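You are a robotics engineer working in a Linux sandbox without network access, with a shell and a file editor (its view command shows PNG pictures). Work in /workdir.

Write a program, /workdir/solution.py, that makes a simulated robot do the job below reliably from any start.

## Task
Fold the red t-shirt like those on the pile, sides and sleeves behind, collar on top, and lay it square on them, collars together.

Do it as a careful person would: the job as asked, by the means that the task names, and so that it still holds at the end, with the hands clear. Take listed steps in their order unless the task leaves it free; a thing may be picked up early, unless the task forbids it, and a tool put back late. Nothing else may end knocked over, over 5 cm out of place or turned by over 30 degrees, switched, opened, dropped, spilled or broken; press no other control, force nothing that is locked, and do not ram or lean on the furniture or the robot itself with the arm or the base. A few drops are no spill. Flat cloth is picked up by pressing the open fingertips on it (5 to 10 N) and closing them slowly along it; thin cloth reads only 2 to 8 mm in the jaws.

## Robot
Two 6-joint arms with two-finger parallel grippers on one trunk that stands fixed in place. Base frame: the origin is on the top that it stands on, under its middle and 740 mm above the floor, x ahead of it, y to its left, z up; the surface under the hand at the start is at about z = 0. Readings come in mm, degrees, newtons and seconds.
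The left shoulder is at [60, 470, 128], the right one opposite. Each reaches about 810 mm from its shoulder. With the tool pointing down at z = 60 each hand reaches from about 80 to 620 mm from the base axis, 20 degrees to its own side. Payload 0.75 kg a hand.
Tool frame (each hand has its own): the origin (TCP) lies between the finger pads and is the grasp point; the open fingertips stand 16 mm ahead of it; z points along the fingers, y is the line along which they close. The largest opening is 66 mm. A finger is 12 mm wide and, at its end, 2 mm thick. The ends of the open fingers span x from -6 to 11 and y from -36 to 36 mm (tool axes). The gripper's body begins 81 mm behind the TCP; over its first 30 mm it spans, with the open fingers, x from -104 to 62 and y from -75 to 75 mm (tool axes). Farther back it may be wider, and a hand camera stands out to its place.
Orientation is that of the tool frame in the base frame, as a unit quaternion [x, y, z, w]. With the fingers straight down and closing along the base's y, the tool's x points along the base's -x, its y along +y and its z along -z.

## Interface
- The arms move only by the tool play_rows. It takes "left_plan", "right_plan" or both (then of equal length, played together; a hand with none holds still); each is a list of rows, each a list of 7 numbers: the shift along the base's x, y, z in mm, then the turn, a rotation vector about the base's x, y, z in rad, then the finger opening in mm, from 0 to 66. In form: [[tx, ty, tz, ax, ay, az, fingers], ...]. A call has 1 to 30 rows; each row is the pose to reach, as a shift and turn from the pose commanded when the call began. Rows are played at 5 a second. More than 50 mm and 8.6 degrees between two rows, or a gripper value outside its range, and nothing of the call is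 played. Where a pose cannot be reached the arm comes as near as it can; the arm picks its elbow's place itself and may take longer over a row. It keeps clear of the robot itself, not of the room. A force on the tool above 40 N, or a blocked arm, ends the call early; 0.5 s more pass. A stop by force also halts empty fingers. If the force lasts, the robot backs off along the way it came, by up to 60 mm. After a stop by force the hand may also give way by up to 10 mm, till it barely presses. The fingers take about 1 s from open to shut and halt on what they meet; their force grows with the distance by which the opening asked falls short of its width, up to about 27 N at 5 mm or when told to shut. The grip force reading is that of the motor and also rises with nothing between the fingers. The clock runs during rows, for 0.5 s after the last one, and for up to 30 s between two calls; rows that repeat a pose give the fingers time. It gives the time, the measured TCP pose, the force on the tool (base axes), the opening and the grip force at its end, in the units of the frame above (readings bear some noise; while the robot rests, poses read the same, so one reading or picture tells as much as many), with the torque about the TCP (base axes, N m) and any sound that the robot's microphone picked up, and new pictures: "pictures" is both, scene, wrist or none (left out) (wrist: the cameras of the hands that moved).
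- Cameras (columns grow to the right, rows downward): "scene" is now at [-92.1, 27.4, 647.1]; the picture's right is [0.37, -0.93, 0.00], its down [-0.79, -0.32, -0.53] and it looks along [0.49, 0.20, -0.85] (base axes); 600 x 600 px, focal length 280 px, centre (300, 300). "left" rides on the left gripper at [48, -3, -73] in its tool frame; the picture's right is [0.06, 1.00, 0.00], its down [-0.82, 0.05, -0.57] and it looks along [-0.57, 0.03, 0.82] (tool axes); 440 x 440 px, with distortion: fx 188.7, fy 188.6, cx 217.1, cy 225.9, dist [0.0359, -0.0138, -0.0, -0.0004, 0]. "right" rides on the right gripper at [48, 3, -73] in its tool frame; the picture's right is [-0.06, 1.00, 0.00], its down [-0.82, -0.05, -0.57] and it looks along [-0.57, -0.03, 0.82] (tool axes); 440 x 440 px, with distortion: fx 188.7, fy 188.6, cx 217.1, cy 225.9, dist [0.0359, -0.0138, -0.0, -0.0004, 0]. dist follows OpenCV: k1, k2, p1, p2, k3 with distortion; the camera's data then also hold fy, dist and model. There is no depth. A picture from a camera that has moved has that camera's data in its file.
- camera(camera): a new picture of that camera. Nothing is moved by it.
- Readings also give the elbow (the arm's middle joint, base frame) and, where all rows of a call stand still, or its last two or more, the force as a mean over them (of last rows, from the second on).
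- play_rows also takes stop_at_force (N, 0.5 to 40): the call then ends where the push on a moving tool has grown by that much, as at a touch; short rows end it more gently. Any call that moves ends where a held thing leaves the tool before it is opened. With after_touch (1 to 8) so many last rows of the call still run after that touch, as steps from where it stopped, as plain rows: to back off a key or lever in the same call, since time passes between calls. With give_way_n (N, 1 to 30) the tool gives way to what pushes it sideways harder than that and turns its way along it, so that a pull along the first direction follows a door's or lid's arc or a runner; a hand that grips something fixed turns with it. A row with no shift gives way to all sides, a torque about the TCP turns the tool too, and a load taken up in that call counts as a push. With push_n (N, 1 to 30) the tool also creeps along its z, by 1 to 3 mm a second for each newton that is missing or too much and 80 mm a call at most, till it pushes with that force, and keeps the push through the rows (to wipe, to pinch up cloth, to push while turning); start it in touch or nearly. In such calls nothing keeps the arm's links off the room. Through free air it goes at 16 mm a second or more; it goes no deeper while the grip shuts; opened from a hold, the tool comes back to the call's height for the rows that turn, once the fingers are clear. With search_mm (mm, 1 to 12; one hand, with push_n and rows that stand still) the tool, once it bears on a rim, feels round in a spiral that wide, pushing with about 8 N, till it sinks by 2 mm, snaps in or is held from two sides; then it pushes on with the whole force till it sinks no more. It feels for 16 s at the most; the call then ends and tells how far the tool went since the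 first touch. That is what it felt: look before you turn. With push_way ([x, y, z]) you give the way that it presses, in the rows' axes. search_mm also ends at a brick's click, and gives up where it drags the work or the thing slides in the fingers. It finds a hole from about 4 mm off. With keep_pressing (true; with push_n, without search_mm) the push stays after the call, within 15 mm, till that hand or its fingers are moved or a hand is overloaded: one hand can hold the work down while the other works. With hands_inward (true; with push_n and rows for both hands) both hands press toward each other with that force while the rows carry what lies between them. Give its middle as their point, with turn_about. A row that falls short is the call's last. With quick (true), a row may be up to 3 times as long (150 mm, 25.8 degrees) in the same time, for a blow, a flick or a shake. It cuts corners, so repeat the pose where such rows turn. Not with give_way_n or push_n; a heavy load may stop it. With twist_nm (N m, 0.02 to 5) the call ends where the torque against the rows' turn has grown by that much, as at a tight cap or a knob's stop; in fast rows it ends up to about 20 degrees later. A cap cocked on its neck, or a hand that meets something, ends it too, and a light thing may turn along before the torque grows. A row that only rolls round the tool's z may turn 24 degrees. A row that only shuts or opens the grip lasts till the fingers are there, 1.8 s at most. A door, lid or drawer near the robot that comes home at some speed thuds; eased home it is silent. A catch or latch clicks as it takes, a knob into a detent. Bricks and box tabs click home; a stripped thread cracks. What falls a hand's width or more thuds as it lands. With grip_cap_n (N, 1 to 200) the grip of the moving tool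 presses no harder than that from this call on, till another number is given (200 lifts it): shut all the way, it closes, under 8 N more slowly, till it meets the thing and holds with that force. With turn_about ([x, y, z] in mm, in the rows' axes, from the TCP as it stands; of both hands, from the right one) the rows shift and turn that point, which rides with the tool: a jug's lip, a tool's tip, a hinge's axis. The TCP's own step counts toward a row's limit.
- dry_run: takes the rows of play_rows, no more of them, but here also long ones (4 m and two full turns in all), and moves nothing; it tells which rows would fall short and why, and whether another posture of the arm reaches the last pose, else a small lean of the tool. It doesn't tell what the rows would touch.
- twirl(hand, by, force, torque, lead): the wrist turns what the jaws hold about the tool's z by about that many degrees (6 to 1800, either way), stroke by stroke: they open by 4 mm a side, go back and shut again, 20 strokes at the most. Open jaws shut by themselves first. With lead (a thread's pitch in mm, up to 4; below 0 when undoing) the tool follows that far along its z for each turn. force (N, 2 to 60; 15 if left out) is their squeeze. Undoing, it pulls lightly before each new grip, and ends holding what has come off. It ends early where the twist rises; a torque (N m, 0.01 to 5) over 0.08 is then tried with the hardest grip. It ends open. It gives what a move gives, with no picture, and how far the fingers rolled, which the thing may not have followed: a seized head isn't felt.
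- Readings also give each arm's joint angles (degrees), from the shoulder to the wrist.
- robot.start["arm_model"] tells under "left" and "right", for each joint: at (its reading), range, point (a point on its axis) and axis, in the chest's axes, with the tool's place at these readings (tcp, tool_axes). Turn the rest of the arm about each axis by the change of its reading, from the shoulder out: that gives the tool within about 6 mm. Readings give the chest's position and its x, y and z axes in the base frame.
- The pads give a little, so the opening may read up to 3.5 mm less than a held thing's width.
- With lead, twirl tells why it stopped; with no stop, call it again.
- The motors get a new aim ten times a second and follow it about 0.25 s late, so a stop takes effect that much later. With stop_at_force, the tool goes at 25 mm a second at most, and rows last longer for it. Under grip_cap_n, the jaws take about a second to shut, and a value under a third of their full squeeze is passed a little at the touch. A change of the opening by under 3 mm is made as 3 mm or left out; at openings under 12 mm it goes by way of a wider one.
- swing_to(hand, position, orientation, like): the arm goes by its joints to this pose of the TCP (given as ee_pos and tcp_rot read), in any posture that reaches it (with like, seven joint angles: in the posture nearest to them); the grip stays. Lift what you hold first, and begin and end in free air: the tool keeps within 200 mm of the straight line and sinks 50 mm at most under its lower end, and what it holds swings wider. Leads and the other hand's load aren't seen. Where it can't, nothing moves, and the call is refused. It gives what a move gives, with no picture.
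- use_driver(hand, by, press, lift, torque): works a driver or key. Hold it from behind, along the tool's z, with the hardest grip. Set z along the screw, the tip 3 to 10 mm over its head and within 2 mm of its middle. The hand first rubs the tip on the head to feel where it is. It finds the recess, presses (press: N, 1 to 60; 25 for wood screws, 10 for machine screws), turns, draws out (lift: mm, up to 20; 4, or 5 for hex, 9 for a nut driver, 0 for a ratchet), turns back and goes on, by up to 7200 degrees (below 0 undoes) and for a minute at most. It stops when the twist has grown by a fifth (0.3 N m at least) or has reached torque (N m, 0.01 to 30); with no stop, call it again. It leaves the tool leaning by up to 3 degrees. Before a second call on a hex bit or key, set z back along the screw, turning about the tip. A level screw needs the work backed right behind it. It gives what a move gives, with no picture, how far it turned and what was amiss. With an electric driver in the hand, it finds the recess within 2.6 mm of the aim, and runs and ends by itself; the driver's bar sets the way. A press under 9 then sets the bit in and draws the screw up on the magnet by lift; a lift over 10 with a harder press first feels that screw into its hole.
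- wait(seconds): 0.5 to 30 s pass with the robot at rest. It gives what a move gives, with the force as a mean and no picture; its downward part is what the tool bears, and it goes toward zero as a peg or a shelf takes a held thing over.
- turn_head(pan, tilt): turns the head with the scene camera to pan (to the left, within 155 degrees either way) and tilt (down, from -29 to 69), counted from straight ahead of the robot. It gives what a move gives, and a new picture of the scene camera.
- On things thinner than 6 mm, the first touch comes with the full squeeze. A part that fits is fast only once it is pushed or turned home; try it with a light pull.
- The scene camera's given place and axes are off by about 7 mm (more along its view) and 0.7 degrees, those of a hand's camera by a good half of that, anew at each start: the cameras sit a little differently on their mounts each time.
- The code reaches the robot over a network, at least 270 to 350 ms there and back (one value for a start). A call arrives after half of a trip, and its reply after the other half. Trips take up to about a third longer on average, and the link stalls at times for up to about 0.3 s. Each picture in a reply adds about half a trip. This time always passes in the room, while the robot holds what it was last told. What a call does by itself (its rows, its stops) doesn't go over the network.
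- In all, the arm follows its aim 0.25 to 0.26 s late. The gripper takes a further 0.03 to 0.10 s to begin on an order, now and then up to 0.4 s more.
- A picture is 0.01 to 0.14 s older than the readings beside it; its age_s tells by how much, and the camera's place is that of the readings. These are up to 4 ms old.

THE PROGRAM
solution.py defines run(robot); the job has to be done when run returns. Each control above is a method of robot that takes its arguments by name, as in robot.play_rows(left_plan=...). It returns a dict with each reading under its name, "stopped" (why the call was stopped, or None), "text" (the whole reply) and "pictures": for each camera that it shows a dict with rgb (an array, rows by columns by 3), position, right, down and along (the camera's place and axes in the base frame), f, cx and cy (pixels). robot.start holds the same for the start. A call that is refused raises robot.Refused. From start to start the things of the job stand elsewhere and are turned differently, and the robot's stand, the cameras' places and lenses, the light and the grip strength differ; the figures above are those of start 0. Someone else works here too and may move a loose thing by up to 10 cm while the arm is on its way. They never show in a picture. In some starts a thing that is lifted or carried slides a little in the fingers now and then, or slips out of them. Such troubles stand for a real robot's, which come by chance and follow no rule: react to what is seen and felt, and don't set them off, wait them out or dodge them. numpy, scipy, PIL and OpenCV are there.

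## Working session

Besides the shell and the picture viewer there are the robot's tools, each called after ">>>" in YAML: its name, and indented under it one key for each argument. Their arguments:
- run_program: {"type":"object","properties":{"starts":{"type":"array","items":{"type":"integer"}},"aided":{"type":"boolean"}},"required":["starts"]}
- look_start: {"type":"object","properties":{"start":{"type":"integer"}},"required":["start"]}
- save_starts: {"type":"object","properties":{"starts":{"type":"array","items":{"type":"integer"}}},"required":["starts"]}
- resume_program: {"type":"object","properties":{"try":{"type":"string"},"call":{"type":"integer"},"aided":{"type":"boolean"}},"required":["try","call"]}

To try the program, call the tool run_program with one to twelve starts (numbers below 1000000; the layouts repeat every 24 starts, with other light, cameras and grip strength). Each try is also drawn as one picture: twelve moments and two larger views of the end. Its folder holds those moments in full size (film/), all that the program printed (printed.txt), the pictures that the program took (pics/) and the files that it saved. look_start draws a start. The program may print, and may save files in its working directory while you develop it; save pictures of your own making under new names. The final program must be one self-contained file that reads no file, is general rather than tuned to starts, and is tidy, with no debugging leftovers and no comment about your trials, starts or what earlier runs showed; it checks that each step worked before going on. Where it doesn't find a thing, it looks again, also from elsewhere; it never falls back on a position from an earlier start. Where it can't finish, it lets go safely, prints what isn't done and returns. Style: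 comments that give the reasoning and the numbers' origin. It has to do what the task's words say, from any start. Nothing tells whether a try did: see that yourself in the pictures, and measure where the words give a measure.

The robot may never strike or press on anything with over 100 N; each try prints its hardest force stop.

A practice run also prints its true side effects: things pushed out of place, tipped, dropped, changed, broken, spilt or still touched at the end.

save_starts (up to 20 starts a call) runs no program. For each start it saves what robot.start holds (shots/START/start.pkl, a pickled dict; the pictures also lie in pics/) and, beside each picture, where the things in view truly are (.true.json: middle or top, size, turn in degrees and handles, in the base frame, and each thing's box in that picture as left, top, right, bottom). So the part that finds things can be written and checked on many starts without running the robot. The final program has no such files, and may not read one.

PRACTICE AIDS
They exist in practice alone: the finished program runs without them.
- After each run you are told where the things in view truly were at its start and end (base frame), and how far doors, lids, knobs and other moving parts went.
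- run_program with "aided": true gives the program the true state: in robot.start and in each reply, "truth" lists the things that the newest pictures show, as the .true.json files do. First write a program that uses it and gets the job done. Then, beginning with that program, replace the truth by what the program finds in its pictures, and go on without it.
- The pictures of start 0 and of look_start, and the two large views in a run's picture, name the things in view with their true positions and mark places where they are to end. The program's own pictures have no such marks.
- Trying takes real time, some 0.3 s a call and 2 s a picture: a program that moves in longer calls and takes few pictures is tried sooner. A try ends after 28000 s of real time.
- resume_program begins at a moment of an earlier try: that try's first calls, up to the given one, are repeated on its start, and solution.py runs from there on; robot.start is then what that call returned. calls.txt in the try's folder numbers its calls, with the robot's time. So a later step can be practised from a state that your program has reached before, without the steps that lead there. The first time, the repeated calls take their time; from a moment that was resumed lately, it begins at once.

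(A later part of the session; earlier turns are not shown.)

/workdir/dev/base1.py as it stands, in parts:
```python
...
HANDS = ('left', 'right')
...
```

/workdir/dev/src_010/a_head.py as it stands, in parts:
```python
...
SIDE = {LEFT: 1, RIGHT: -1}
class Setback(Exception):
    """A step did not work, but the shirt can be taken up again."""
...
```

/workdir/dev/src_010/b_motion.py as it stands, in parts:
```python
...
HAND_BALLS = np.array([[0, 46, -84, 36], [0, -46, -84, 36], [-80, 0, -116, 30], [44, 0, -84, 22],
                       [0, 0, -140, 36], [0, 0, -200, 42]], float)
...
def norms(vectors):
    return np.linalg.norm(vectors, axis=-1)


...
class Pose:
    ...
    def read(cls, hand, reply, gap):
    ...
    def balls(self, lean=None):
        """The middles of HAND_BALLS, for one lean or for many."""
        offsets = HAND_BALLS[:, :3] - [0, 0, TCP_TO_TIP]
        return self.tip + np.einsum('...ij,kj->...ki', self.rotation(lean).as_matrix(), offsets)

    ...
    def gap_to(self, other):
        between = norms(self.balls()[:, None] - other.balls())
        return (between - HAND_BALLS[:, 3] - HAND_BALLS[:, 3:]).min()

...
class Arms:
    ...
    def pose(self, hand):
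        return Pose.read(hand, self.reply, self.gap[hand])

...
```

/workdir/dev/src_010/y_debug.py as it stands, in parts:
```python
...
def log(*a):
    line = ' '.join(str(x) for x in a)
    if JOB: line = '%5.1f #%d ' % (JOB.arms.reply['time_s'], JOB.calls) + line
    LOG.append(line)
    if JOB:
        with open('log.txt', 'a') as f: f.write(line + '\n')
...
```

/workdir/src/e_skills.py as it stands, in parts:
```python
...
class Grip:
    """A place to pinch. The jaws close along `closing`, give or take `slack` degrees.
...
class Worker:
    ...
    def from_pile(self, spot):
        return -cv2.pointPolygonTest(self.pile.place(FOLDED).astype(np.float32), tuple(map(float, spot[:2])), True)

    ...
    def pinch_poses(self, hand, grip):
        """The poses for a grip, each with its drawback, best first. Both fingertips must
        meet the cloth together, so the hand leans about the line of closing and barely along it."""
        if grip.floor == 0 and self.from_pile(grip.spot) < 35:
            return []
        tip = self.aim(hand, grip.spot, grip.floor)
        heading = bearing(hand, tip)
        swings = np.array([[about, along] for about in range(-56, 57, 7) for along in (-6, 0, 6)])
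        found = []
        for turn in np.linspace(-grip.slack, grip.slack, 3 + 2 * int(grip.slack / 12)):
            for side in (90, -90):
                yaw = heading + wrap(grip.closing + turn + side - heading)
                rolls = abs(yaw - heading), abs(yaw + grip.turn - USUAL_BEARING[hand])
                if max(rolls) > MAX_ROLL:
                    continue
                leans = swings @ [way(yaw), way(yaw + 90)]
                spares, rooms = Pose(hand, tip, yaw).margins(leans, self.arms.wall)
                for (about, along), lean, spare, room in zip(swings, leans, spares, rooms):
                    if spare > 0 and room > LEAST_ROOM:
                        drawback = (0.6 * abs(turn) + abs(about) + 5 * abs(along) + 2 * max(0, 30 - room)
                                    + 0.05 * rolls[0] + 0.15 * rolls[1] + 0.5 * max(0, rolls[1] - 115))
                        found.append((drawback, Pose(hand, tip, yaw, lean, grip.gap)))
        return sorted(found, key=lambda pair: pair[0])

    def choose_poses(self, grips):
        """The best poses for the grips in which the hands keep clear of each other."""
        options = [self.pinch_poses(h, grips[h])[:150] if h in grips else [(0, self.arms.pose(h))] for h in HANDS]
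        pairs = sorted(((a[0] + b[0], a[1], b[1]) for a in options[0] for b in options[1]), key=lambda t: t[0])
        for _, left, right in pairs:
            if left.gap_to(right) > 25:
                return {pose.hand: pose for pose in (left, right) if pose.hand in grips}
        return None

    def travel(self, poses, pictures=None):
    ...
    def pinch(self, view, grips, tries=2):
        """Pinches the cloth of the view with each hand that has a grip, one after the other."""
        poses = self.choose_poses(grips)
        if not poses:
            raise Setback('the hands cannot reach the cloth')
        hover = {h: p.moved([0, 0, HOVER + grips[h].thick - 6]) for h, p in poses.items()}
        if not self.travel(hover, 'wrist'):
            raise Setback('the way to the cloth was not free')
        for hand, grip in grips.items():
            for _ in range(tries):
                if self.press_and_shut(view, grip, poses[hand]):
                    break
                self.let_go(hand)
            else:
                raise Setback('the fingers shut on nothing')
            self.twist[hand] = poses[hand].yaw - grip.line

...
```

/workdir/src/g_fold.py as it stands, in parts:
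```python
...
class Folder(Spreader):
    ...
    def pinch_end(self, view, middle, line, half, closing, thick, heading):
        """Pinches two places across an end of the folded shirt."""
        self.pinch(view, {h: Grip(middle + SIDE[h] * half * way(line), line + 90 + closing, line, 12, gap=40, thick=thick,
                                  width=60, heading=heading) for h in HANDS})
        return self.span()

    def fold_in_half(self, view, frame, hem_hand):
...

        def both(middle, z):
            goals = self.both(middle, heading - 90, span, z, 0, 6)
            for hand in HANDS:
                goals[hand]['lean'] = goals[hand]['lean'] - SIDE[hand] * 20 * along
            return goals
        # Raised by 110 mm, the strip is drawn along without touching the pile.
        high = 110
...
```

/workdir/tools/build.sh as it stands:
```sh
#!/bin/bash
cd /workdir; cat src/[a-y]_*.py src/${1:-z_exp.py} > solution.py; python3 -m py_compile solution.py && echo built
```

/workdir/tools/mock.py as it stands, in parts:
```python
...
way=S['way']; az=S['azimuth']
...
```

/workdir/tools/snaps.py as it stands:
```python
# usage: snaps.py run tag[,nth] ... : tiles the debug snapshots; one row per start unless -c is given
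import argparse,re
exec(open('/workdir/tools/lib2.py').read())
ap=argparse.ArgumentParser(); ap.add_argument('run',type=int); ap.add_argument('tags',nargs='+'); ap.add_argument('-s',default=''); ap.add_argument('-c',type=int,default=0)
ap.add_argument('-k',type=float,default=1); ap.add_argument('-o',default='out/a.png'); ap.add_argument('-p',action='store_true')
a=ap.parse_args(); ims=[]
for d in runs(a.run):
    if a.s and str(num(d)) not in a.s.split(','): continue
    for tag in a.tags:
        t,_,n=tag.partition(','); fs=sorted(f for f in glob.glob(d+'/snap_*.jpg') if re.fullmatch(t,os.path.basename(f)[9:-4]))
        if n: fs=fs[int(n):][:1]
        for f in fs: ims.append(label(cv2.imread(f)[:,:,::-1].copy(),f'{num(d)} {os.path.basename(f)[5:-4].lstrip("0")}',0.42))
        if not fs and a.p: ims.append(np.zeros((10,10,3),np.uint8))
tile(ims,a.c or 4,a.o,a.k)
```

```bash
cd /workdir; python3 - <<'E'
p='src/e_skills.py'; s=open(p).read()
s=s.replace("        if not poses:\n            raise Setback('the hands cannot reach the cloth')","        if not poses:\n            log('no poses', {h: (g.spot.round().tolist(), round(g.closing), round(g.turn), round(self.from_pile(g.spot)), sorted({round(p.yaw) for _, p in self.pinch_poses(h, g)})) for h, g in grips.items()})\n            raise Setback('the hands cannot reach the cloth')")
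open(p,'w').write(s)
E
tools/build.sh; for a in "dict(hem_hand='left',mode='collar',crease_closing=90);620 26 -241 3" "dict(hem_hand='left',mode='collar',half_closing=90);520 61 -192 -19" "dict(hem_hand='right',mode='flip',flap_closing=90,half_closing=90);670 182 -163 -2" "dict(hem_hand='left',mode='collar',flap_closing=90);570 107 -203 -28"; do echo "== $a"; FORCE="${a%;*}" python3 tools/mock.py ${a#*;} 2>&1 | grep -E 'no poses' | cut -c1-250; done
```

```text
built
== dict(hem_hand='left',mode='collar',crease_closing=90);620 26 -241 3
 84.3 #33 no poses {'left': ([308.0, -171.0], 80, 0, 176, [-202, -22]), 'right': ([182.0, -149.0], 80, 0, 60, [-22, -16, -10, -4, 2, 158, 164, 170, 176, 182])}
== dict(hem_hand='left',mode='collar',half_closing=90);520 61 -192 -19
104.4 #41 no poses {'left': ([201.0, 208.0], 256, -95, 336, [-26, -20, -14, -8, -2]), 'right': ([321.0, 177.0], 256, -95, 348, [])}
== dict(hem_hand='right',mode='flip',flap_closing=90,half_closing=90);670 182 -163 -2
103.4 #41 no poses {'left': ([413.0, 215.0], 100, 78, 327, [-182, -176, -170, -164, -158, -2, 4, 10, 16, 22]), 'right': ([291.0, 193.0], 100, 78, 272, [])}
== dict(hem_hand='left',mode='collar',flap_closing=90);570 107 -203 -28
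 84.9 #33 no poses {'left': ([263.0, -81.0], 76, 0, 93, [-206, -200, -194, -188, -182, -26, -20, -14, -8, -2]), 'right': ([139.0, -50.0], 76, 0, 64, [-26, -20, -14, -8, -2, 154, 160, 166, 172, 178])}
```

```bash
cd /workdir; python3 - <<'E'
p='src/e_skills.py'; s=open(p).read()
s=s.replace("for along in (-6, 0, 6)])","for along in (-12, -6, 0, 6, 12)])").replace("5 * abs(along)","0.5 * along ** 2")
s=s.replace("[:150] if h in grips","[:260] if h in grips")
s=s.replace('''        pairs = sorted(((a[0] + b[0], a[1], b[1]) for a in options[0] for b in options[1]), key=lambda t: t[0])
        for _, left, right in pairs:
            if left.gap_to(right) > 25:
                return {pose.hand: pose for pose in (left, right) if pose.hand in grips}
        return None
''','''        if not all(options):
            return None
        left, right = (np.array([pose.balls() for _, pose in found]) for found in options)
        gaps = norms(left[:, None, :, None] - right[None, :, None]) - HAND_BALLS[:, 3] - HAND_BALLS[:, 3:]
        drawbacks = np.add.outer(*([drawback for drawback, _ in found] for found in options))
        drawbacks[gaps.min((2, 3)) < 22] = np.inf
        best = np.unravel_index(np.argmin(drawbacks), drawbacks.shape)
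        return {h: found[k][1] for h, found, k in zip(HANDS, options, best) if h in grips} if drawbacks[best] < np.inf else None
''')
open(p,'w').write(s)
p='src/g_fold.py'; s=open(p).read()
s=s.replace('''        self.pinch(view, {h: Grip(middle + SIDE[h] * half * way(line), line + 90 + closing, line, 12, gap=40, thick=thick,
                                  width=60, heading=heading) for h in HANDS})
''','''        for closing in (closing, 90 - closing):
            grips = {h: Grip(middle + SIDE[h] * half * way(line), line + 90 + closing, line, 12, gap=30 if closing else 40,
                             thick=thick, width=60, heading=heading) for h in HANDS}
            if self.choose_poses(grips):
                break
        log('end closing', closing)
        self.pinch(view, grips)
''')
s=s.replace('''        def both(middle, z):
            goals = self.both(middle, heading - 90, span, z, 0, 6)
            for hand in HANDS:
                goals[hand]['lean'] = goals[hand]['lean'] - SIDE[hand] * 20 * along
            return goals
''','''        def both(middle, z):
            goals = self.both(middle, heading - 90, span, z, 0, 6)
            for hand in HANDS:
                goals[hand]['lean'] = goals[hand]['lean'] - SIDE[hand] * 22 * along
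            return goals
''')
open(p,'w').write(s)
E
tools/build.sh; for a in "dict(hem_hand='left',mode='collar',crease_closing=90);620 26 -241 3" "dict(hem_hand='left',mode='collar',half_closing=90);520 61 -192 -19" "dict(hem_hand='right',mode='flip',flap_closing=90,half_closing=90);670 182 -163 -2" "dict(hem_hand='left',mode='collar',flap_closing=90);570 107 -203 -28" "dict(hem_hand='right',mode='fold',flap_closing=90);670 255 -141 -9" "dict(hem_hand='right',mode='fold',flap_closing=90);620 70 -214 2"; do echo "== $a"; FORCE="${a%;*}" python3 tools/mock.py ${a#*;} 2>&1 | grep -E '!!|no poses|Error|end clos|placed|^end|dragged|cpu' | cut -c1-220; done
```

```text
built
== dict(hem_hand='left',mode='collar',crease_closing=90);620 26 -241 3
end 129.4 129.4 #50 end real 4
 84.9 #33 end closing 0
 95.9 #38 dragged 30 real 3 l [ 308. -179.  110.] F[0 0 0] w2.0/0 r [ 179. -156.  110.] F[0 0 0] w2.0/0
103.8 #41 end closing 90
124.6 #48 placed real 4 l [ 101. -175.   65.] F[0 0 0] w2.0/0 r [ 107. -300.   65.] F[0 0 0] w2.0/0
cpu 3.6361184120178223
== dict(hem_hand='left',mode='collar',half_closing=90);520 61 -192 -19
end 129.39999999999998 129.4 #50 end real 4
 85.1 #33 end closing 90
 96.5 #38 dragged 100 real 3 l [ 246. -165.  110.] F[0 0 0] w2.0/0 r [ 118. -133.  110.] F[0 0 0] w2.0/0
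104.2 #41 end closing 90
124.6 #48 placed real 4 l [ 155. -158.   65.] F[0 0 0] w2.0/0 r [ 114. -278.   65.] F[0 0 0] w2.0/0
cpu 3.8708105087280273
== dict(hem_hand='right',mode='flip',flap_closing=90,half_closing=90);670 182 -163 -2
end 128.39999999999998 128.4 #50 end real 4
 84.5 #33 end closing 90
 95.7 #38 dragged 50 real 3 l [ 486. -134.  110.] F[0 0 0] w2.0/0 r [ 361. -156.  110.] F[0 0 0] w2.0/0
103.4 #41 end closing 0
124.0 #48 placed real 4 l [262. -97.  65.] F[0 0 0] w2.0/0 r [ 257. -234.   65.] F[0 0 0] w2.0/0
cpu 3.739548683166504
== dict(hem_hand='left',mode='collar',flap_closing=90);570 107 -203 -28
end 128.6 128.6 #50 end real 4
 84.9 #33 end closing 0
 96.1 #38 dragged 110 real 3 l [ 243. -167.  110.] F[0 0 0] w2.0/0 r [ 116. -135.  110.] F[0 0 0] w2.0/0
103.8 #41 end closing 90
123.8 #48 placed real 4 l [ 205. -184.   65.] F[0 0 0] w2.0/0 r [ 145. -296.   65.] F[0 0 0] w2.0/0
cpu 3.9886043071746826
== dict(hem_hand='right',mode='fold',flap_closing=90);670 255 -141 -9
end 128.49999999999997 128.5 #51 end real 4
 85.2 #34 end closing 0
 96.4 #39 dragged 180 real 3 l [ 298. -164.  110.] F[0 0 0] w2.0/0 r [ 171. -142.  110.] F[0 0 0] w2.0/0
104.1 #42 end closing 0
124.1 #49 placed real 4 l [173. -62.  65.] F[0 0 0] w2.0/0 r [ 153. -190.   65.] F[0 0 0] w2.0/0
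cpu 4.102686882019043
== dict(hem_hand='right',mode='fold',flap_closing=90);620 70 -214 2
end 128.39999999999998 128.4 #50 end real 4
 84.1 #33 end closing 0
 95.3 #38 dragged 10 real 3 l [ 360. -103.  110.] F[0 0 0] w2.0/0 r [ 235. -125.  110.] F[0 0 0] w2.0/0
103.2 #41 end closing 0
123.4 #48 placed real 4 l [ -25. -153.   65.] F[0 0 0] w2.0/0 r [ -21. -282.   65.] F[0 0 0] w2.0/0
cpu 3.948716878890991
```

>>> run_program:
  starts: [0,1,3,4,6,7,8,9,10,13,16,17]
  aided: true

```text
start 0: the program ran to its end; ended at 116 s after 34 calls; force stops 0; side effects: none; picture: runs/011_start0/film.png
truly, at the start (base frame, mm): red t-shirt middle [222.0, 184.0, 32.0], its own corners (two of the hem, then the upper outer ends) [[177.0, 192.0, 2.0], [220.0, 171.0, 1.0], [262.0, 101.0, 1.0], [225.0, 293.0, 4.0]], the middle of its top edge [276.0, 205.0, 2.0], 21% lying open; softener bottle middle [600.0, -510.0, 125.0], turned -98.0 degrees; laundry soap middle [610.0, -400.0, 18.0], turned -78.0 degrees; folded blue t-shirt middle [255.0, -141.0, 31.0], turned -99.0 degrees; folded green t-shirt middle [252.0, -154.0, 10.0], turned -101.0 degrees
truly, at the end (base frame, mm): red t-shirt middle [283.0, 191.0, 7.0], its own corners (two of the hem, then the upper outer ends) [[309.0, -39.0, 17.0], [248.0, -29.0, 17.0], [362.0, 291.0, 15.0], [229.0, 296.0, 21.0]], the middle of its top edge [296.0, 388.0, 2.0], 48% lying open; plastic bowl middle [540.0, 650.0, 48.0], turned -90.0 degrees; folded blue t-shirt middle [255.0, -141.0, 31.0], turned -99.0 degrees; folded green t-shirt middle [252.0, -154.0, 10.0], turned -101.0 degrees; softener bottle middle [600.0, -510.0, 125.0], turned -98.0 degrees; laundry soap middle [610.0, -400.0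, 18.0], turned -78.0 degrees
end 115.5 115.5 #34 SETBACK the hands cannot reach the cloth

start 1: the program ran to its end; ended at 90 s after 28 calls; force stops 0; side effects: child tee is still touched; picture: runs/011_start1/film.png
truly, at the start (base frame, mm): red t-shirt middle [90.0, 149.0, 32.0], its own corners (two of the hem, then the upper outer ends) [[44.0, 151.0, 2.0], [90.0, 135.0, 1.0], [141.0, 72.0, 1.0], [78.0, 257.0, 4.0]], the middle of its top edge [140.0, 176.0, 2.0], 21% lying open; softener bottle middle [550.0, -560.0, 125.0], turned -98.0 degrees; laundry soap middle [560.0, -450.0, 18.0], turned -78.0 degrees; plastic bowl middle [490.0, 600.0, 48.0], turned -90.0 degrees; folded blue t-shirt middle [118.0, -197.0, 31.0], turned -79.0 degrees; folded green t-shirt middle [120.0, -199.0, 10.0], turned -82.0 degrees
truly, at the end (base frame, mm): red t-shirt middle [388.0, 110.0, 16.0], its own corners (two of the hem, then the upper outer ends) [[381.0, 71.0, 5.0], [506.0, -105.0, 2.0], [202.0, -1.0, 6.0], [464.0, 330.0, 74.0]], the middle of its top edge [273.0, 228.0, 3.0], 68% lying open; folded blue t-shirt middle [118.0, -197.0, 31.0], turned -79.0 degrees; folded green t-shirt middle [120.0, -199.0, 10.0], turned -82.0 degrees; plastic bowl middle [490.0, 600.0, 48.0], turned -90.0 degrees
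no spread the shirt did not open

start 3: the program ran to its end; ended at 202 s after 61 calls; force stops 0; side effects: child tee is still touched; picture: runs/011_start3/film.png
truly, at the start (base frame, mm): red t-shirt middle [169.0, 197.0, 32.0], its own corners (two of the hem, then the upper outer ends) [[124.0, 209.0, 2.0], [165.0, 183.0, 1.0], [200.0, 110.0, 1.0], [182.0, 305.0, 4.0]], the middle of its top edge [224.0, 212.0, 2.0], 21% lying open; softener bottle middle [600.0, -510.0, 125.0], turned -98.0 degrees; laundry soap middle [610.0, -400.0, 18.0], turned -78.0 degrees; plastic bowl middle [540.0, 650.0, 48.0], turned -90.0 degrees; folded blue t-shirt middle [182.0, -163.0, 31.0], turned -92.0 degrees; folded green t-shirt middle [180.0, -174.0, 10.0], turned -95.0 degrees
truly, at the end (base frame, mm): red t-shirt middle [320.0, 151.0, 19.0], its own corners (two of the hem, then the upper outer ends) [[349.0, 216.0, 42.0], [244.0, 215.0, 39.0], [377.0, 159.0, 5.0], [279.0, 157.0, 18.0]], the middle of its top edge [320.0, 259.0, 2.0], 22% lying open; folded blue t-shirt middle [182.0, -163.0, 31.0], turned -92.0 degrees; folded green t-shirt middle [180.0, -174.0, 10.0], turned -95.0 degrees; plastic bowl middle [540.0, 650.0, 48.0], turned -90.0 degrees
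end 202.2 202.2 #61 SETBACK the fingers shut on nothing

start 4: the program ran to its end; ended at 85 s after 26 calls; force stops 0; side effects: none; picture: runs/011_start4/film.png
truly, at the start (base frame, mm): red t-shirt middle [93.0, 211.0, 32.0], its own corners (two of the hem, then the upper outer ends) [[48.0, 223.0, 2.0], [89.0, 197.0, 1.0], [125.0, 125.0, 1.0], [105.0, 319.0, 4.0]], the middle of its top edge [148.0, 227.0, 2.0], 21% lying open; softener bottle middle [500.0, -510.0, 125.0], turned -98.0 degrees; laundry soap middle [510.0, -400.0, 18.0], turned -78.0 degrees; folded blue t-shirt middle [79.0, -213.0, 31.0], turned -97.0 degrees
truly, at the end (base frame, mm): red t-shirt middle [240.0, 103.0, 6.0], its own corners (two of the hem, then the upper outer ends) [[266.0, 318.0, 7.0], [378.0, 302.0, 2.0], [412.0, -45.0, 4.0], [257.0, -18.0, 14.0]], the middle of its top edge [154.0, -72.0, 4.0], 65% lying open; plastic bowl middle [440.0, 650.0, 48.0], turned -90.0 degrees; softener bottle middle [500.0, -510.0, 125.0], turned -98.0 degrees; folded blue t-shirt middle [79.0, -213.0, 31.0], turned -97.0 degrees; folded green t-shirt middle [76.0, -228.0, 10.0], turned -100.0 degrees; laundry soap middle [510.0, -400.0, 18.0], turned -78.0 degrees
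no spread the first side did not fold

start 6: the program ran to its end; ended at 139 s after 41 calls; force stops 0; side effects: child tee is still touched; picture: runs/011_start6/film.png
truly, at the start (base frame, mm): red t-shirt middle [129.0, 221.0, 32.0], its own corners (two of the hem, then the upper outer ends) [[85.0, 237.0, 2.0], [124.0, 208.0, 1.0], [154.0, 133.0, 1.0], [149.0, 328.0, 4.0]], the middle of its top edge [185.0, 233.0, 2.0], 21% lying open; softener bottle middle [550.0, -510.0, 125.0], turned -98.0 degrees; laundry soap middle [560.0, -400.0, 18.0], turned -78.0 degrees; folded blue t-shirt middle [215.0, -131.0, 31.0], turned -76.0 degrees; plastic bowl middle [490.0, 650.0, 48.0], turned -90.0 degrees; folded green t-shirt middle [217.0, -133.0, 10.0], turned -78.0 degrees
truly, at the end (base frame, mm): red t-shirt middle [292.0, 285.0, 9.0], its own corners (two of the hem, then the upper outer ends) [[251.0, 59.0, 14.0], [234.0, 90.0, 17.0], [381.0, 375.0, 21.0], [261.0, 382.0, 42.0]], the middle of its top edge [364.0, 467.0, 2.0], 44% lying open; folded blue t-shirt middle [215.0, -131.0, 31.0], turned -76.0 degrees; folded green t-shirt middle [217.0, -133.0, 10.0], turned -78.0 degrees
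end 138.5 138.5 #41 SETBACK the fingers shut on nothing

start 7: the program ran to its end; ended at 72 s after 21 calls; force stops 0; side effects: child tee is still touched; picture: runs/011_start7/film.png
truly, at the start (base frame, mm): red t-shirt middle [105.0, 160.0, 32.0], its own corners (two of the hem, then the upper outer ends) [[58.0, 159.0, 2.0], [105.0, 145.0, 1.0], [158.0, 85.0, 1.0], [87.0, 267.0, 4.0]], the middle of its top edge [153.0, 189.0, 2.0], 21% lying open; softener bottle middle [550.0, -560.0, 125.0], turned -98.0 degrees; laundry soap middle [560.0, -450.0, 18.0], turned -78.0 degrees; plastic bowl middle [490.0, 600.0, 48.0], turned -90.0 degrees
truly, at the end (base frame, mm): red t-shirt middle [287.0, 137.0, 24.0], its own corners (two of the hem, then the upper outer ends) [[205.0, 364.0, 2.0], [316.0, 197.0, 2.0], [205.0, -71.0, 125.0], [516.0, 210.0, 3.0]], the middle of its top edge [325.0, 91.0, 11.0], 54% lying open; folded blue t-shirt middle [28.0, -253.0, 31.0], turned -88.0 degrees; folded green t-shirt middle [27.0, -260.0, 10.0], turned -90.0 degrees; plastic bowl middle [490.0, 600.0, 48.0], turned -90.0 degrees
no spread the collar did not come to lie open

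start 8: the program ran to its end; ended at 124 s after 40 calls; force stops 0; side effects: none; picture: runs/011_start8/film.png
truly, at the start (base frame, mm): red t-shirt middle [74.0, 167.0, 32.0], its own corners (two of the hem, then the upper outer ends) [[28.0, 173.0, 2.0], [72.0, 153.0, 1.0], [117.0, 86.0, 1.0], [71.0, 276.0, 4.0]], the middle of its top edge [126.0, 190.0, 2.0], 21% lying open; softener bottle middle [550.0, -460.0, 125.0], turned -98.0 degrees; laundry soap middle [560.0, -350.0, 18.0], turned -78.0 degrees; plastic bowl middle [490.0, 700.0, 48.0], turned -90.0 degrees; folded blue t-shirt middle [134.0, -191.0, 31.0], turned -71.0 degrees; folded green t-shirt middle [137.0, -197.0, 10.0], turned -73.0 degrees
truly, at the end (base frame, mm): red t-shirt middle [309.0, 88.0, 8.0], its own corners (two of the hem, then the upper outer ends) [[445.0, -110.0, 13.0], [298.0, -136.0, 15.0], [315.0, 209.0, 17.0], [472.0, 230.0, 5.0]], the middle of its top edge [221.0, 252.0, 2.0], 64% lying open; folded blue t-shirt middle [134.0, -191.0, 31.0], turned -71.0 degrees; plastic bowl middle [490.0, 700.0, 48.0], turned -90.0 degrees; folded green t-shirt middle [137.0, -197.0, 10.0], turned -73.0 degrees; softener bottle middle [550.0, -460.0, 125.0], turned -98.0 degrees; laundry soap middle [560.0, -350.0, 18.0], turned -78.0 degrees
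no spread the first side did not fold

start 9: the program ran to its end; ended at 135 s after 39 calls; force stops 0; side effects: child tee is still touched; picture: runs/011_start9/film.png
truly, at the start (base frame, mm): red t-shirt middle [22.0, 209.0, 32.0], its own corners (two of the hem, then the upper outer ends) [[-20.0, 227.0, 2.0], [17.0, 196.0, 1.0], [41.0, 119.0, 1.0], [50.0, 314.0, 4.0]], the middle of its top edge [79.0, 216.0, 2.0], 21% lying open; softener bottle middle [500.0, -510.0, 125.0], turned -98.0 degrees; laundry soap middle [510.0, -400.0, 18.0], turned -78.0 degrees; plastic bowl middle [440.0, 650.0, 48.0], turned -90.0 degrees
truly, at the end (base frame, mm): red t-shirt middle [242.0, 109.0, 34.0], its own corners (two of the hem, then the upper outer ends) [[191.0, 357.0, 34.0], [246.0, 168.0, 1.0], [160.0, -102.0, 115.0], [471.0, 178.0, 3.0]], the middle of its top edge [267.0, 80.0, 12.0], 51% lying open; folded blue t-shirt middle [86.0, -187.0, 31.0], turned -93.0 degrees; folded green t-shirt middle [84.0, -198.0, 10.0], turned -95.0 degrees; plastic bowl middle [440.0, 650.0, 48.0], turned -90.0 degrees
no spread the collar did not come to lie open

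start 10: the program ran to its end; ended at 142 s after 40 calls; force stops 0; side effects: child tee is still touched; picture: runs/011_start10/film.png
truly, at the start (base frame, mm): red t-shirt middle [144.0, 50.0, 32.0], its own corners (two of the hem, then the upper outer ends) [[98.0, 50.0, 2.0], [144.0, 36.0, 1.0], [198.0, -26.0, 1.0], [128.0, 157.0, 4.0]], the middle of its top edge [194.0, 79.0, 2.0], 21% lying open; softener bottle middle [550.0, -560.0, 125.0], turned -98.0 degrees; laundry soap middle [560.0, -450.0, 18.0], turned -78.0 degrees; folded blue t-shirt middle [70.0, -214.0, 31.0], turned -88.0 degrees
truly, at the end (base frame, mm): red t-shirt middle [203.0, 230.0, 193.0], its own corners (two of the hem, then the upper outer ends) [[274.0, 230.0, 151.0], [253.0, 178.0, 2.0], [155.0, 142.0, 2.0], [148.0, 263.0, 359.0]], the middle of its top edge [234.0, 251.0, 175.0], 15% lying open; folded blue t-shirt middle [70.0, -214.0, 31.0], turned -88.0 degrees; folded green t-shirt middle [70.0, -222.0, 10.0], turned -91.0 degrees
no spread the cloth slipped out

start 13: the program ran to its end; ended at 155 s after 44 calls; force stops 0; side effects: child tee is still touched; picture: runs/011_start13/film.png
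truly, at the start (base frame, mm): red t-shirt middle [56.0, 166.0, 32.0], its own corners (two of the hem, then the upper outer ends) [[15.0, 187.0, 2.0], [50.0, 154.0, 1.0], [70.0, 75.0, 1.0], [90.0, 269.0, 4.0]], the middle of its top edge [113.0, 170.0, 2.0], 21% lying open; softener bottle middle [450.0, -560.0, 125.0], turned -98.0 degrees; laundry soap middle [460.0, -450.0, 18.0], turned -78.0 degrees; plastic bowl middle [390.0, 600.0, 48.0], turned -90.0 degrees
truly, at the end (base frame, mm): red t-shirt middle [402.0, 119.0, 18.0], its own corners (two of the hem, then the upper outer ends) [[344.0, 191.0, 8.0], [456.0, 323.0, 2.0], [277.0, 239.0, 8.0], [473.0, -90.0, 79.0]], the middle of its top edge [346.0, 13.0, 5.0], 44% lying open; laundry soap middle [460.0, -450.0, 18.0], turned -78.0 degrees; plastic bowl middle [390.0, 600.0, 48.0], turned -90.0 degrees; folded blue t-shirt middle [64.0, -201.0, 31.0], turned -109.0 degrees; folded green t-shirt middle [59.0, -206.0, 10.0], turned -112.0 degrees
no spread the shirt did not open

start 16: the program ran to its end; ended at 129 s after 40 calls; force stops 0; side effects: none; picture: runs/011_start16/film.png
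truly, at the start (base frame, mm): red t-shirt middle [15.0, 179.0, 32.0], its own corners (two of the hem, then the upper outer ends) [[-31.0, 172.0, 2.0], [17.0, 165.0, 1.0], [79.0, 113.0, 1.0], [-18.0, 283.0, 4.0]], the middle of its top edge [59.0, 216.0, 2.0], 21% lying open; softener bottle middle [500.0, -510.0, 125.0], turned -98.0 degrees; laundry soap middle [510.0, -400.0, 18.0], turned -78.0 degrees; folded blue t-shirt middle [107.0, -203.0, 31.0], turned -118.0 degrees; folded green t-shirt middle [100.0, -205.0, 10.0], turned -121.0 degrees
truly, at the end (base frame, mm): red t-shirt middle [258.0, 103.0, 9.0], its own corners (two of the hem, then the upper outer ends) [[351.0, -94.0, 10.0], [287.0, -111.0, 14.0], [295.0, 218.0, 23.0], [185.0, 171.0, 35.0]], the middle of its top edge [228.0, 295.0, 2.0], 43% lying open; folded blue t-shirt middle [107.0, -203.0, 31.0], turned -118.0 degrees; folded green t-shirt middle [100.0, -205.0, 10.0], turned -121.0 degrees; laundry soap middle [510.0, -400.0, 18.0], turned -78.0 degrees; softener bottle middle [500.0, -510.0, 125.0], turned -98.0 degrees
end 129.1 129.1 #40 SETBACK the fingers shut on nothing

start 17: the program ran to its end; ended at 151 s after 42 calls; force stops 0; side effects: none; picture: runs/011_start17/film.png
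truly, at the start (base frame, mm): red t-shirt middle [243.0, 183.0, 32.0], its own corners (two of the hem, then the upper outer ends) [[199.0, 169.0, 2.0], [248.0, 169.0, 1.0], [316.0, 126.0, 1.0], [197.0, 281.0, 4.0]], the middle of its top edge [282.0, 225.0, 2.0], 21% lying open; softener bottle middle [600.0, -510.0, 125.0], turned -98.0 degrees; laundry soap middle [610.0, -400.0, 18.0], turned -78.0 degrees; folded blue t-shirt middle [243.0, -93.0, 31.0], turned -113.0 degrees; folded green t-shirt middle [237.0, -95.0, 10.0], turned -115.0 degrees
truly, at the end (base frame, mm): red t-shirt middle [307.0, 250.0, 6.0], its own corners (two of the hem, then the upper outer ends) [[331.0, 467.0, 6.0], [447.0, 436.0, 2.0], [468.0, 98.0, 2.0], [310.0, 131.0, 5.0]], the middle of its top edge [212.0, 74.0, 2.0], 62% lying open; plastic bowl middle [540.0, 650.0, 48.0], turned -90.0 degrees; folded blue t-shirt middle [243.0, -93.0, 31.0], turned -113.0 degrees; folded green t-shirt middle [237.0, -95.0, 10.0], turned -115.0 degrees; softener bottle middle [600.0, -510.0, 125.0], turned -98.0 degrees; laundry soap middle [610.0, -400.0, 18.0], turned -78.0 degrees
no spread the first side did not fold
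```

```bash
cd /workdir; python3 tools/snaps.py 11 'one_side' strip package -s 0,3,4,6,8,16,17 -c 5 -k 1; for s in 0 3 6 16; do grep -E "hem_hand|SETBACK|taut|slack|laid|one_side|strip|package|end clos" runs/011_start$s/log.txt | cut -c1-125; echo; done
```

```text
  0.0 #0 {'hem_hand': 'right', 'crease_closing': 90, 'flap_closing': 0, 'mode': 'fold', 'half_closing': 0}
 30.7 #10 slack 402 real 330 l [196. 337. 399.] F[ 0.  0. -6.] w2.2/27.0 r [197. -64. 386.] F[ 4. 14. 12.] w3.5/27.2 [[195, 2
 34.1 #11 taut 462 real 363 l [194. 336. 399.] F[-0. -2. -4.] w2.2/26.9 r [ 194. -126.  387.] F[ 4. 14. 11.] w3.8/26.9 [[188,
 76.1 #22 slack 350 real 836 l [525. 323. 383.] F[ 9. -2.  5.] w2.8/10.2 r [528. -27. 383.] F[16. 18. 11.] w4.0/7.6 [[549, -4
 81.6 #23 taut 432 real 887 l [520. 307. 384.] F[ 7. -8.  4.] w2.8/10.2 r [ 516. -125.  387.] F[13. 16.  7.] w4.0/8.6 [[532, 
 87.0 #25 laid 397 real 950 l [245. 420.  30.] F[-6. -3. -3.] w2.5/9.7 r [188. -10.  39.] F[-0.  4.  4.] w4.0/7.6 [[396, -23,
 91.2 #27 one_side [283. 399.] -93 from [339. 421.] -100 5.2
115.5 #34 strip [280. 384.] -91 5.6
115.5 #34 end closing 90
115.5 #34 SETBACK the hands cannot reach the cloth

  0.0 #0 {'hem_hand': 'right', 'crease_closing': 0, 'flap_closing': 0, 'mode': 'flip', 'half_closing': 0}
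 29.7 #9 slack 383 real 321 l [191. 318. 399.] F[-1.  3. -8.] w2.3/32.9 r [196. -64. 386.] F[ 4. 16. 15.] w3.8/33.0 [[163, 11
 33.8 #10 taut 464 real 376 l [191. 317. 400.] F[-2.  2. -6.] w2.3/32.5 r [ 192. -146.  389.] F[ 3. 13. 12.] w4.0/33.2 [[174,
 52.0 #16 slack 266 real 629 l [194. 259. 397.] F[-1. -0. -7.] w2.2/32.4 r [183.  -6. 383.] F[ 2. 18. 14.] w3.4/32.7 [[175, -
 57.7 #17 taut 363 real 689 l [189. 252. 398.] F[-1. -4. -4.] w2.2/33.0 r [ 179. -110.  384.] F[-1. -1. -9.] w3.8/32.8 [[172,
 78.7 #23 slack 318 real 912 l [196. 283. 398.] F[ 2. -1. -5.] w2.2/32.8 r [192. -34. 386.] F[ 5. 16. 14.] w2.5/7.6 [[218, 26
 85.4 #24 taut 465 real 967 l [195. 283. 400.] F[ 1. -3.  0.] w2.2/32.7 r [ 191. -181.  392.] F[3. 9. 8.] w2.7/7.8 [[200, 195
120.9 #35 slack 335 real 1297 l [607. 279. 384.] F[-8.  3. -8.] w3.2/33.2 r [613. -56. 377.] F[22. 17. 10.] w2.2/33.0 [[599, 
127.0 #36 taut 414 real 1339 l [600. 255. 386.] F[-2. -5. -1.] w3.2/32.8 r [ 594. -159.  384.] F[15. 15.  5.] w2.2/33.3 [[577
132.7 #38 laid 373 real 1388 l [278. 250.  33.] F[ 2. -8.  5.] w3.2/32.9 r [ 337. -154.   41.] F[-0.  8.  5.] w2.2/33.3 [[543
137.9 #40 one_side [286. 254.] -72 from [350. 290.] -80 5.2
162.0 #47 strip [276. 242.] -70 5.8
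162.0 #47 end closing 90
184.9 #55 package [288. 270.] -75 from [276. 242.] 5.1
184.9 #55 package real 1683 [[337, 212, 42], [234, 205, 41], [371, 161, 5], [274, 148, 18]] [302.0, 254.0, 2.0] 65.0
184.9 #55 end closing 90
202.2 #61 SETBACK the fingers shut on nothing

  0.0 #0 {'hem_hand': 'right', 'crease_closing': 90, 'flap_closing': 0, 'mode': 'fold', 'half_closing': 90}
 33.9 #9 slack 386 real 318 l [206. 363. 401.] F[-1.  2. -8.] w2.5/10.1 r [208. -23. 384.] F[ 4. 16. 13.] w2.9/27.3 [[229, 28
 38.0 #10 taut 465 real 353 l [206. 363. 401.] F[-2.  0. -6.] w2.8/10.4 r [ 207. -102.  387.] F[ 4. 13. 10.] w2.9/28.0 [[219,
 79.4 #21 slack 353 real 808 l [534. 340. 381.] F[ 7. -1.  2.] w3.6/8.7 r [534. -13. 382.] F[16. 18. 12.] w3.5/9.6 [[560, -47
 84.7 #22 taut 424 real 858 l [528. 319. 383.] F[ 6. -8.  2.] w3.6/9.1 r [ 515. -104.  386.] F[14. 18.  9.] w3.4/9.2 [[525, -
 90.3 #24 laid 397 real 918 l [261. 459.  32.] F[-6. -6. -4.] w3.6/9.0 r [181.  35.  39.] F[ 2. 10.  4.] w3.2/9.0 [[387, -6, 
 94.5 #26 one_side [366. 502.] -112 from [356. 454.] -104 4.9
115.3 #33 strip [353. 496.] -111 6.5
115.3 #33 end closing 90
138.5 #41 SETBACK the fingers shut on nothing

  0.0 #0 {'hem_hand': 'right', 'crease_closing': 0, 'flap_closing': 90, 'mode': 'fold', 'half_closing': 90}
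 35.8 #10 slack 385 real 365 l [195. 318. 400.] F[-1.  4. -9.] w2.7/5.3 r [199. -68. 388.] F[ 4. 15. 14.] w3.5/32.9 [[215, 20
 39.8 #11 taut 462 real 405 l [194. 315. 400.] F[-2. -1. -7.] w3.6/8.6 r [ 196. -146.  389.] F[ 4. 15. 12.] w3.6/32.8 [[199, 
 77.4 #22 slack 333 real 872 l [501. 324. 383.] F[ 5. -2. -0.] w2.9/7.9 r [495.  -9. 379.] F[16. 18. 11.] w2.9/33.2 [[469, -5
 84.0 #23 taut 395 real 937 l [486. 286. 385.] F[ -8.  -0. -10.] w3.1/8.9 r [ 467. -108.  385.] F[-5. -0. -5.] w2.9/32.8 [[43
 89.6 #25 laid 373 real 992 l [172. 294.  26.] F[ 1. -3.  4.] w2.9/8.2 r [237. -92.  27.] F[0. 3. 4.] w2.7/33.0 [[432, -85, 2
 93.9 #27 one_side [232. 337.] -81 from [246. 338.] -80 6.2
113.2 #34 strip [240. 332.] -82 6.4
113.2 #34 end closing 90
129.1 #40 SETBACK the fingers shut on nothing
```

View /workdir/out/a.png

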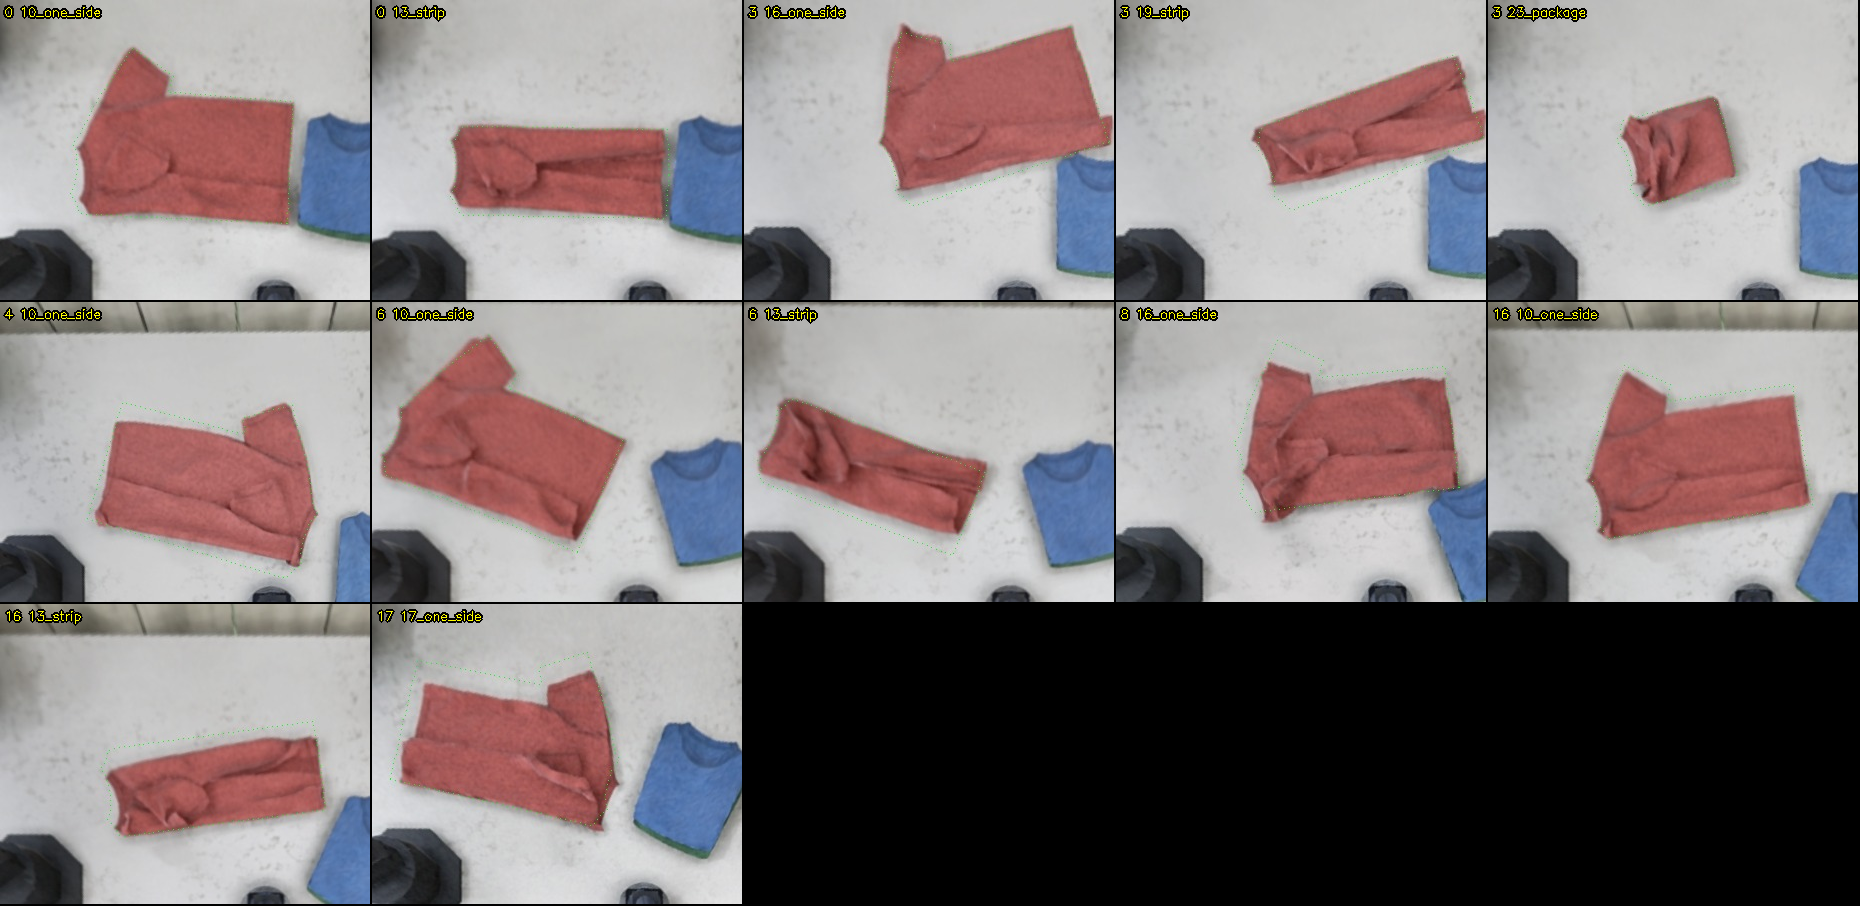

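```bash
cd /workdir; python3 tools/snaps.py 11 'hem|top|trail' -s 1,7,9,10,13 -c 8 -k 0.62; for s in 1 7 9 10 13; do grep -E "hem_hand|SETBACK|taut|top|hem |away|toward" runs/011_start$s/log.txt | sed -E 's/real [0-9]+ //; s/ +/ /g' | cut -c1-105; echo; done
```

```text
 0.0 #0 {'hem_hand': 'left', 'crease_closing': 90, 'flap_closing': 0, 'mode': 'collar', 'half_closing': 0
 33.7 #10 taut 464 l [191. 318. 397.] F[-2. 0. -6.] w2.5/32.9 r [ 196. -146. 389.] F[ 4. 14. 11.] w2.3/32
 37.0 #11 away 425 l [458. 341. 78.] F[-9. 3. -0.] w2.5/33.4 r [464. -89. 85.] F[2. 2. 4.] w2.3/33.1 [[32
 37.0 #11 hem [545. 43.] -177 4.2
 37.0 #11 top [436. 290.] -17 1 4.5
 56.9 #17 stopped stopped in row 12 (right hand): the force on the tool changed by as much as was asked; 
 56.9 #17 taut 348 l [191. 250. 399.] F[-2. -3. -2.] w2.5/32.8 r [180. -97. 386.] F[ -2. -2. -10.] w3.1/3
 60.2 #18 away 338 l [456. 294. 77.] F[-10. 0. -1.] w2.5/33.0 r [455. -34. 79.] F[-14. -11. -3.] w2.9/33.
 60.2 #18 hem [506. 98.] -178 4.9
 60.2 #18 top [234. 263.] -66 1 5.2
 77.1 #24 taut 463 l [196. 326. 404.] F[ 3. -2. 5.] w2.5/33.2 r [ 192. -136. 392.] F[ 4. 11. 12.] w2.3/33
 80.4 #25 away 425 l [459. 344. 75.] F[-9. 4. -0.] w2.5/33.2 r [456. -89. 81.] F[-14. -12. -2.] w2.3/32.5
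 80.4 #25 hem [510. 159.] -172 4.5
 80.4 #25 top [284. 257.] -44 -1 1.4
 89.4 #28 SETBACK the shirt did not open

 0.0 #0 {'hem_hand': 'left', 'crease_closing': 90, 'flap_closing': 0, 'mode': 'collar', 'half_closing': 9
 36.8 #10 taut 464 l [191. 324. 397.] F[-2. 2. -7.] w3.6/28.6 r [ 192. -139. 389.] F[ 3. 11. 10.] w4.0/11
 40.1 #11 away 425 l [460. 344. 79.] F[-9. 2. -1.] w3.6/28.1 r [458. -90. 80.] F[-11. -9. -2.] w4.0/10.5 
 40.1 #11 hem [508. 153.] -178 4.6
 40.1 #11 top [308. 260.] -40 -1 1.7
 56.0 #16 away 420 l [456. 338. 75.] F[-10. 4. -1.] w3.6/27.5 r [458. -87. 87.] F[-12. -11. -2.] w2.2/28.
 56.0 #16 hem [197. 143.] -3 2.5
 71.4 #21 toward 405 l [212. 346. 57.] F[ 6. -6. 1.] w2.8/28.1 r [208. -67. 118.] F[2. 6. 2.] w2.2/28.0 [
 71.4 #21 top [213. 23.] 8 -1 4.8
 71.4 #21 SETBACK the collar did not come to lie open

 0.0 #0 {'hem_hand': 'left', 'crease_closing': 0, 'flap_closing': 90, 'mode': 'collar', 'half_closing': 0
 41.6 #10 taut 458 l [192. 309. 398.] F[-1. -2. -5.] w2.4/27.0 r [ 194. -150. 387.] F[ 3. 15. 11.] w3.3/2
 44.8 #11 away 425 l [465. 344. 82.] F[ 0. -1. 4.] w2.4/26.6 r [463. -91. 84.] F[2. 3. 3.] w3.1/27.0 [[22
 44.8 #11 hem [231. 79.] 5 1.7
 60.8 #16 toward 405 l [172. 310. 58.] F[ 1. -3. 5.] w2.4/26.9 r [ 164. -103. 118.] F[ 2. 12. 1.] w3.1/27
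 60.8 #16 top [148. 213.] -11 -1 3.5
 60.8 #16 SETBACK the collar did not come to lie open
 93.9 #26 taut 464 l [190. 330. 400.] F[-1. 2. -4.] w3.1/26.9 r [ 191. -134. 389.] F[ 4. 12. 10.] w4.0/26
 97.2 #27 away 425 l [465. 342. 82.] F[1. 0. 4.] w3.1/26.7 r [460. -90. 82.] F[3. 4. 3.] w3.7/26.9 [[314,
 97.2 #27 hem [526. 135.] -177 5.1
 97.2 #27 top [325. 247.] -41 -1 2.6
115.4 #33 taut 462 l [193. 314. 400.] F[ 1. -5. 4.] w3.1/27.0 r [ 187. -148. 389.] F[ 3. 13. 10.] w3.7/27
118.7 #34 away 425 l [461. 347. 81.] F[ 1. -0. 4.] w3.1/26.4 r [464. -90. 81.] F[3. 5. 4.] w3.7/27.0 [[22
118.7 #34 hem [217. 118.] 0 1.2
134.8 #39 toward 405 l [172. 310. 55.] F[ 0. -1. 4.] w2.2/26.9 r [ 166. -103. 117.] F[3. 7. 2.] w3.5/26.9
134.8 #39 top [192. -45.] 4 -1 4.8
134.8 #39 SETBACK the collar did not come to lie open

 0.0 #0 {'hem_hand': 'right', 'crease_closing': 90, 'flap_closing': 90, 'mode': 'flip', 'half_closing': 0
 35.0 #10 taut 460 l [190. 303. 396.] F[-1. -2. -6.] w2.5/27.1 r [ 194. -156. 387.] F[ 4. 16. 9.] w4.1/27
 38.3 #11 away 425 l [458. 342. 80.] F[-10. 1. -1.] w2.3/27.0 r [461. -89. 84.] F[-6. -5. 1.] w3.8/26.9 [
 38.3 #11 hem [332. 0.] 24 4.5
 53.9 #16 toward 405 l [202. 347. 62.] F[ 5. -6. 2.] w2.3/26.8 r [205. -67. 116.] F[ 4. 10. 2.] w3.2/27.3
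 53.9 #16 top [197. -41.] 30 1 4.1
 53.9 #16 SETBACK the collar did not come to lie open
 89.9 #26 stopped stopped in row 2 (right hand): the force on the tool changed by as much as was asked; t
 89.9 #26 taut 351 l [192. 298. 397.] F[ 1. -1. 2.] w3.8/10.1 r [199. -53. 384.] F[ -4. -11. -12.] w3.4/2
 93.0 #27 away 341 l [458. 303. 76.] F[-11. 4. -1.] w3.8/9.5 r [458. -46. 75.] F[-12. -14. -0.] w3.4/26.7
 93.0 #27 hem [518. 117.] -165 5.5
 93.0 #27 top [389. 270.] -38 1 4.2
113.0 #33 stopped stopped in row 11 (right hand): the force on the tool changed by as much as was asked; 
113.0 #33 taut 314 l [189. 232. 401.] F[-3. -2. -6.] w3.2/26.8 r [179. -82. 382.] F[-2. -2. -7.] w3.2/26.
116.3 #34 away 304 l [459. 284. 77.] F[-11. 4. -2.] w3.1/26.6 r [459. -21. 79.] F[-4. -6. 2.] w3.1/26.9 [
116.3 #34 hem [547. 118.] -180 4.7
116.3 #34 top [376. 301.] -62 1 4.4
141.6 #40 stopped stopped in row 15 (right hand): the held thing left the tool; the commanded pose is now
141.6 #40 taut 473 l [198. 285. 404.] F[-2. 2. -6.] w3.1/26.8 r [ 186. -187. 393.] F[ 0. -3. -3.] w0.0/21
141.6 #40 SETBACK the cloth slipped out

 0.0 #0 {'hem_hand': 'left', 'crease_closing': 90, 'flap_closing': 90, 'mode': 'collar', 'half_closing': 
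 33.5 #10 taut 461 l [191. 314. 394.] F[-3. -0. -6.] w2.3/31.3 r [ 194. -147. 391.] F[ 5. 14. 11.] w2.3/3
 36.7 #11 away 425 l [446. 340. 86.] F[ 2. -2. 5.] w2.3/31.0 r [446. -90. 86.] F[1. 3. 5.] w2.3/31.1 [[29
 36.7 #11 hem [326. 11.] 19 3.8
 53.3 #15 stopped stopped in row 15 (left hand): the held thing left the tool; the commanded pose is now 
 53.3 #15 SETBACK the hands were held up
 88.0 #26 stopped stopped in row 1 (right hand): the force on the tool changed by as much as was asked; t
 88.0 #26 taut 389 l [194. 319. 399.] F[ 1. -0. 2.] w3.3/31.4 r [195. -70. 386.] F[ -5. -11. -13.] w2.6/3
 91.2 #27 away 382 l [448. 323. 80.] F[ 1. -1. 5.] w3.3/30.9 r [449. -61. 82.] F[1. 2. 4.] w2.6/30.9 [[41
 91.2 #27 hem [359. 274.] -47 4.3
 91.2 #27 top [343. 271.] -37 1 3.9
111.4 #33 stopped stopped in row 13 (right hand): the force on the tool changed by as much as was asked; 
111.4 #33 taut 382 l [188. 262. 393.] F[-2. -2. -5.] w3.3/31.0 r [ 182. -120. 395.] F[-2. -1. -9.] w2.6/3
114.7 #34 away 372 l [448. 312. 82.] F[ 1. -5. 4.] w3.3/31.0 r [444. -52. 84.] F[2. 4. 4.] w2.6/30.8 [[38
114.7 #34 hem [522. 100.] 177 4.5
114.7 #34 top [280. -27.] 61 -1 2.7
138.7 #40 taut 462 l [194. 296. 398.] F[ 0. -2. -4.] w3.3/31.3 r [ 184. -165. 392.] F[ 2. 12. 9.] w2.6/9.
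142.2 #41 away 425 l [445. 343. 86.] F[ 0. -2. 5.] w3.3/30.8 r [446. -90. 72.] F[ 8. 12. 1.] w2.6/9.9 [[3
142.2 #41 hem [526. 69.] 178 4.7
142.2 #41 top [405. -24.] 39 -1 4.4
154.8 #44 SETBACK the shirt did not open
```

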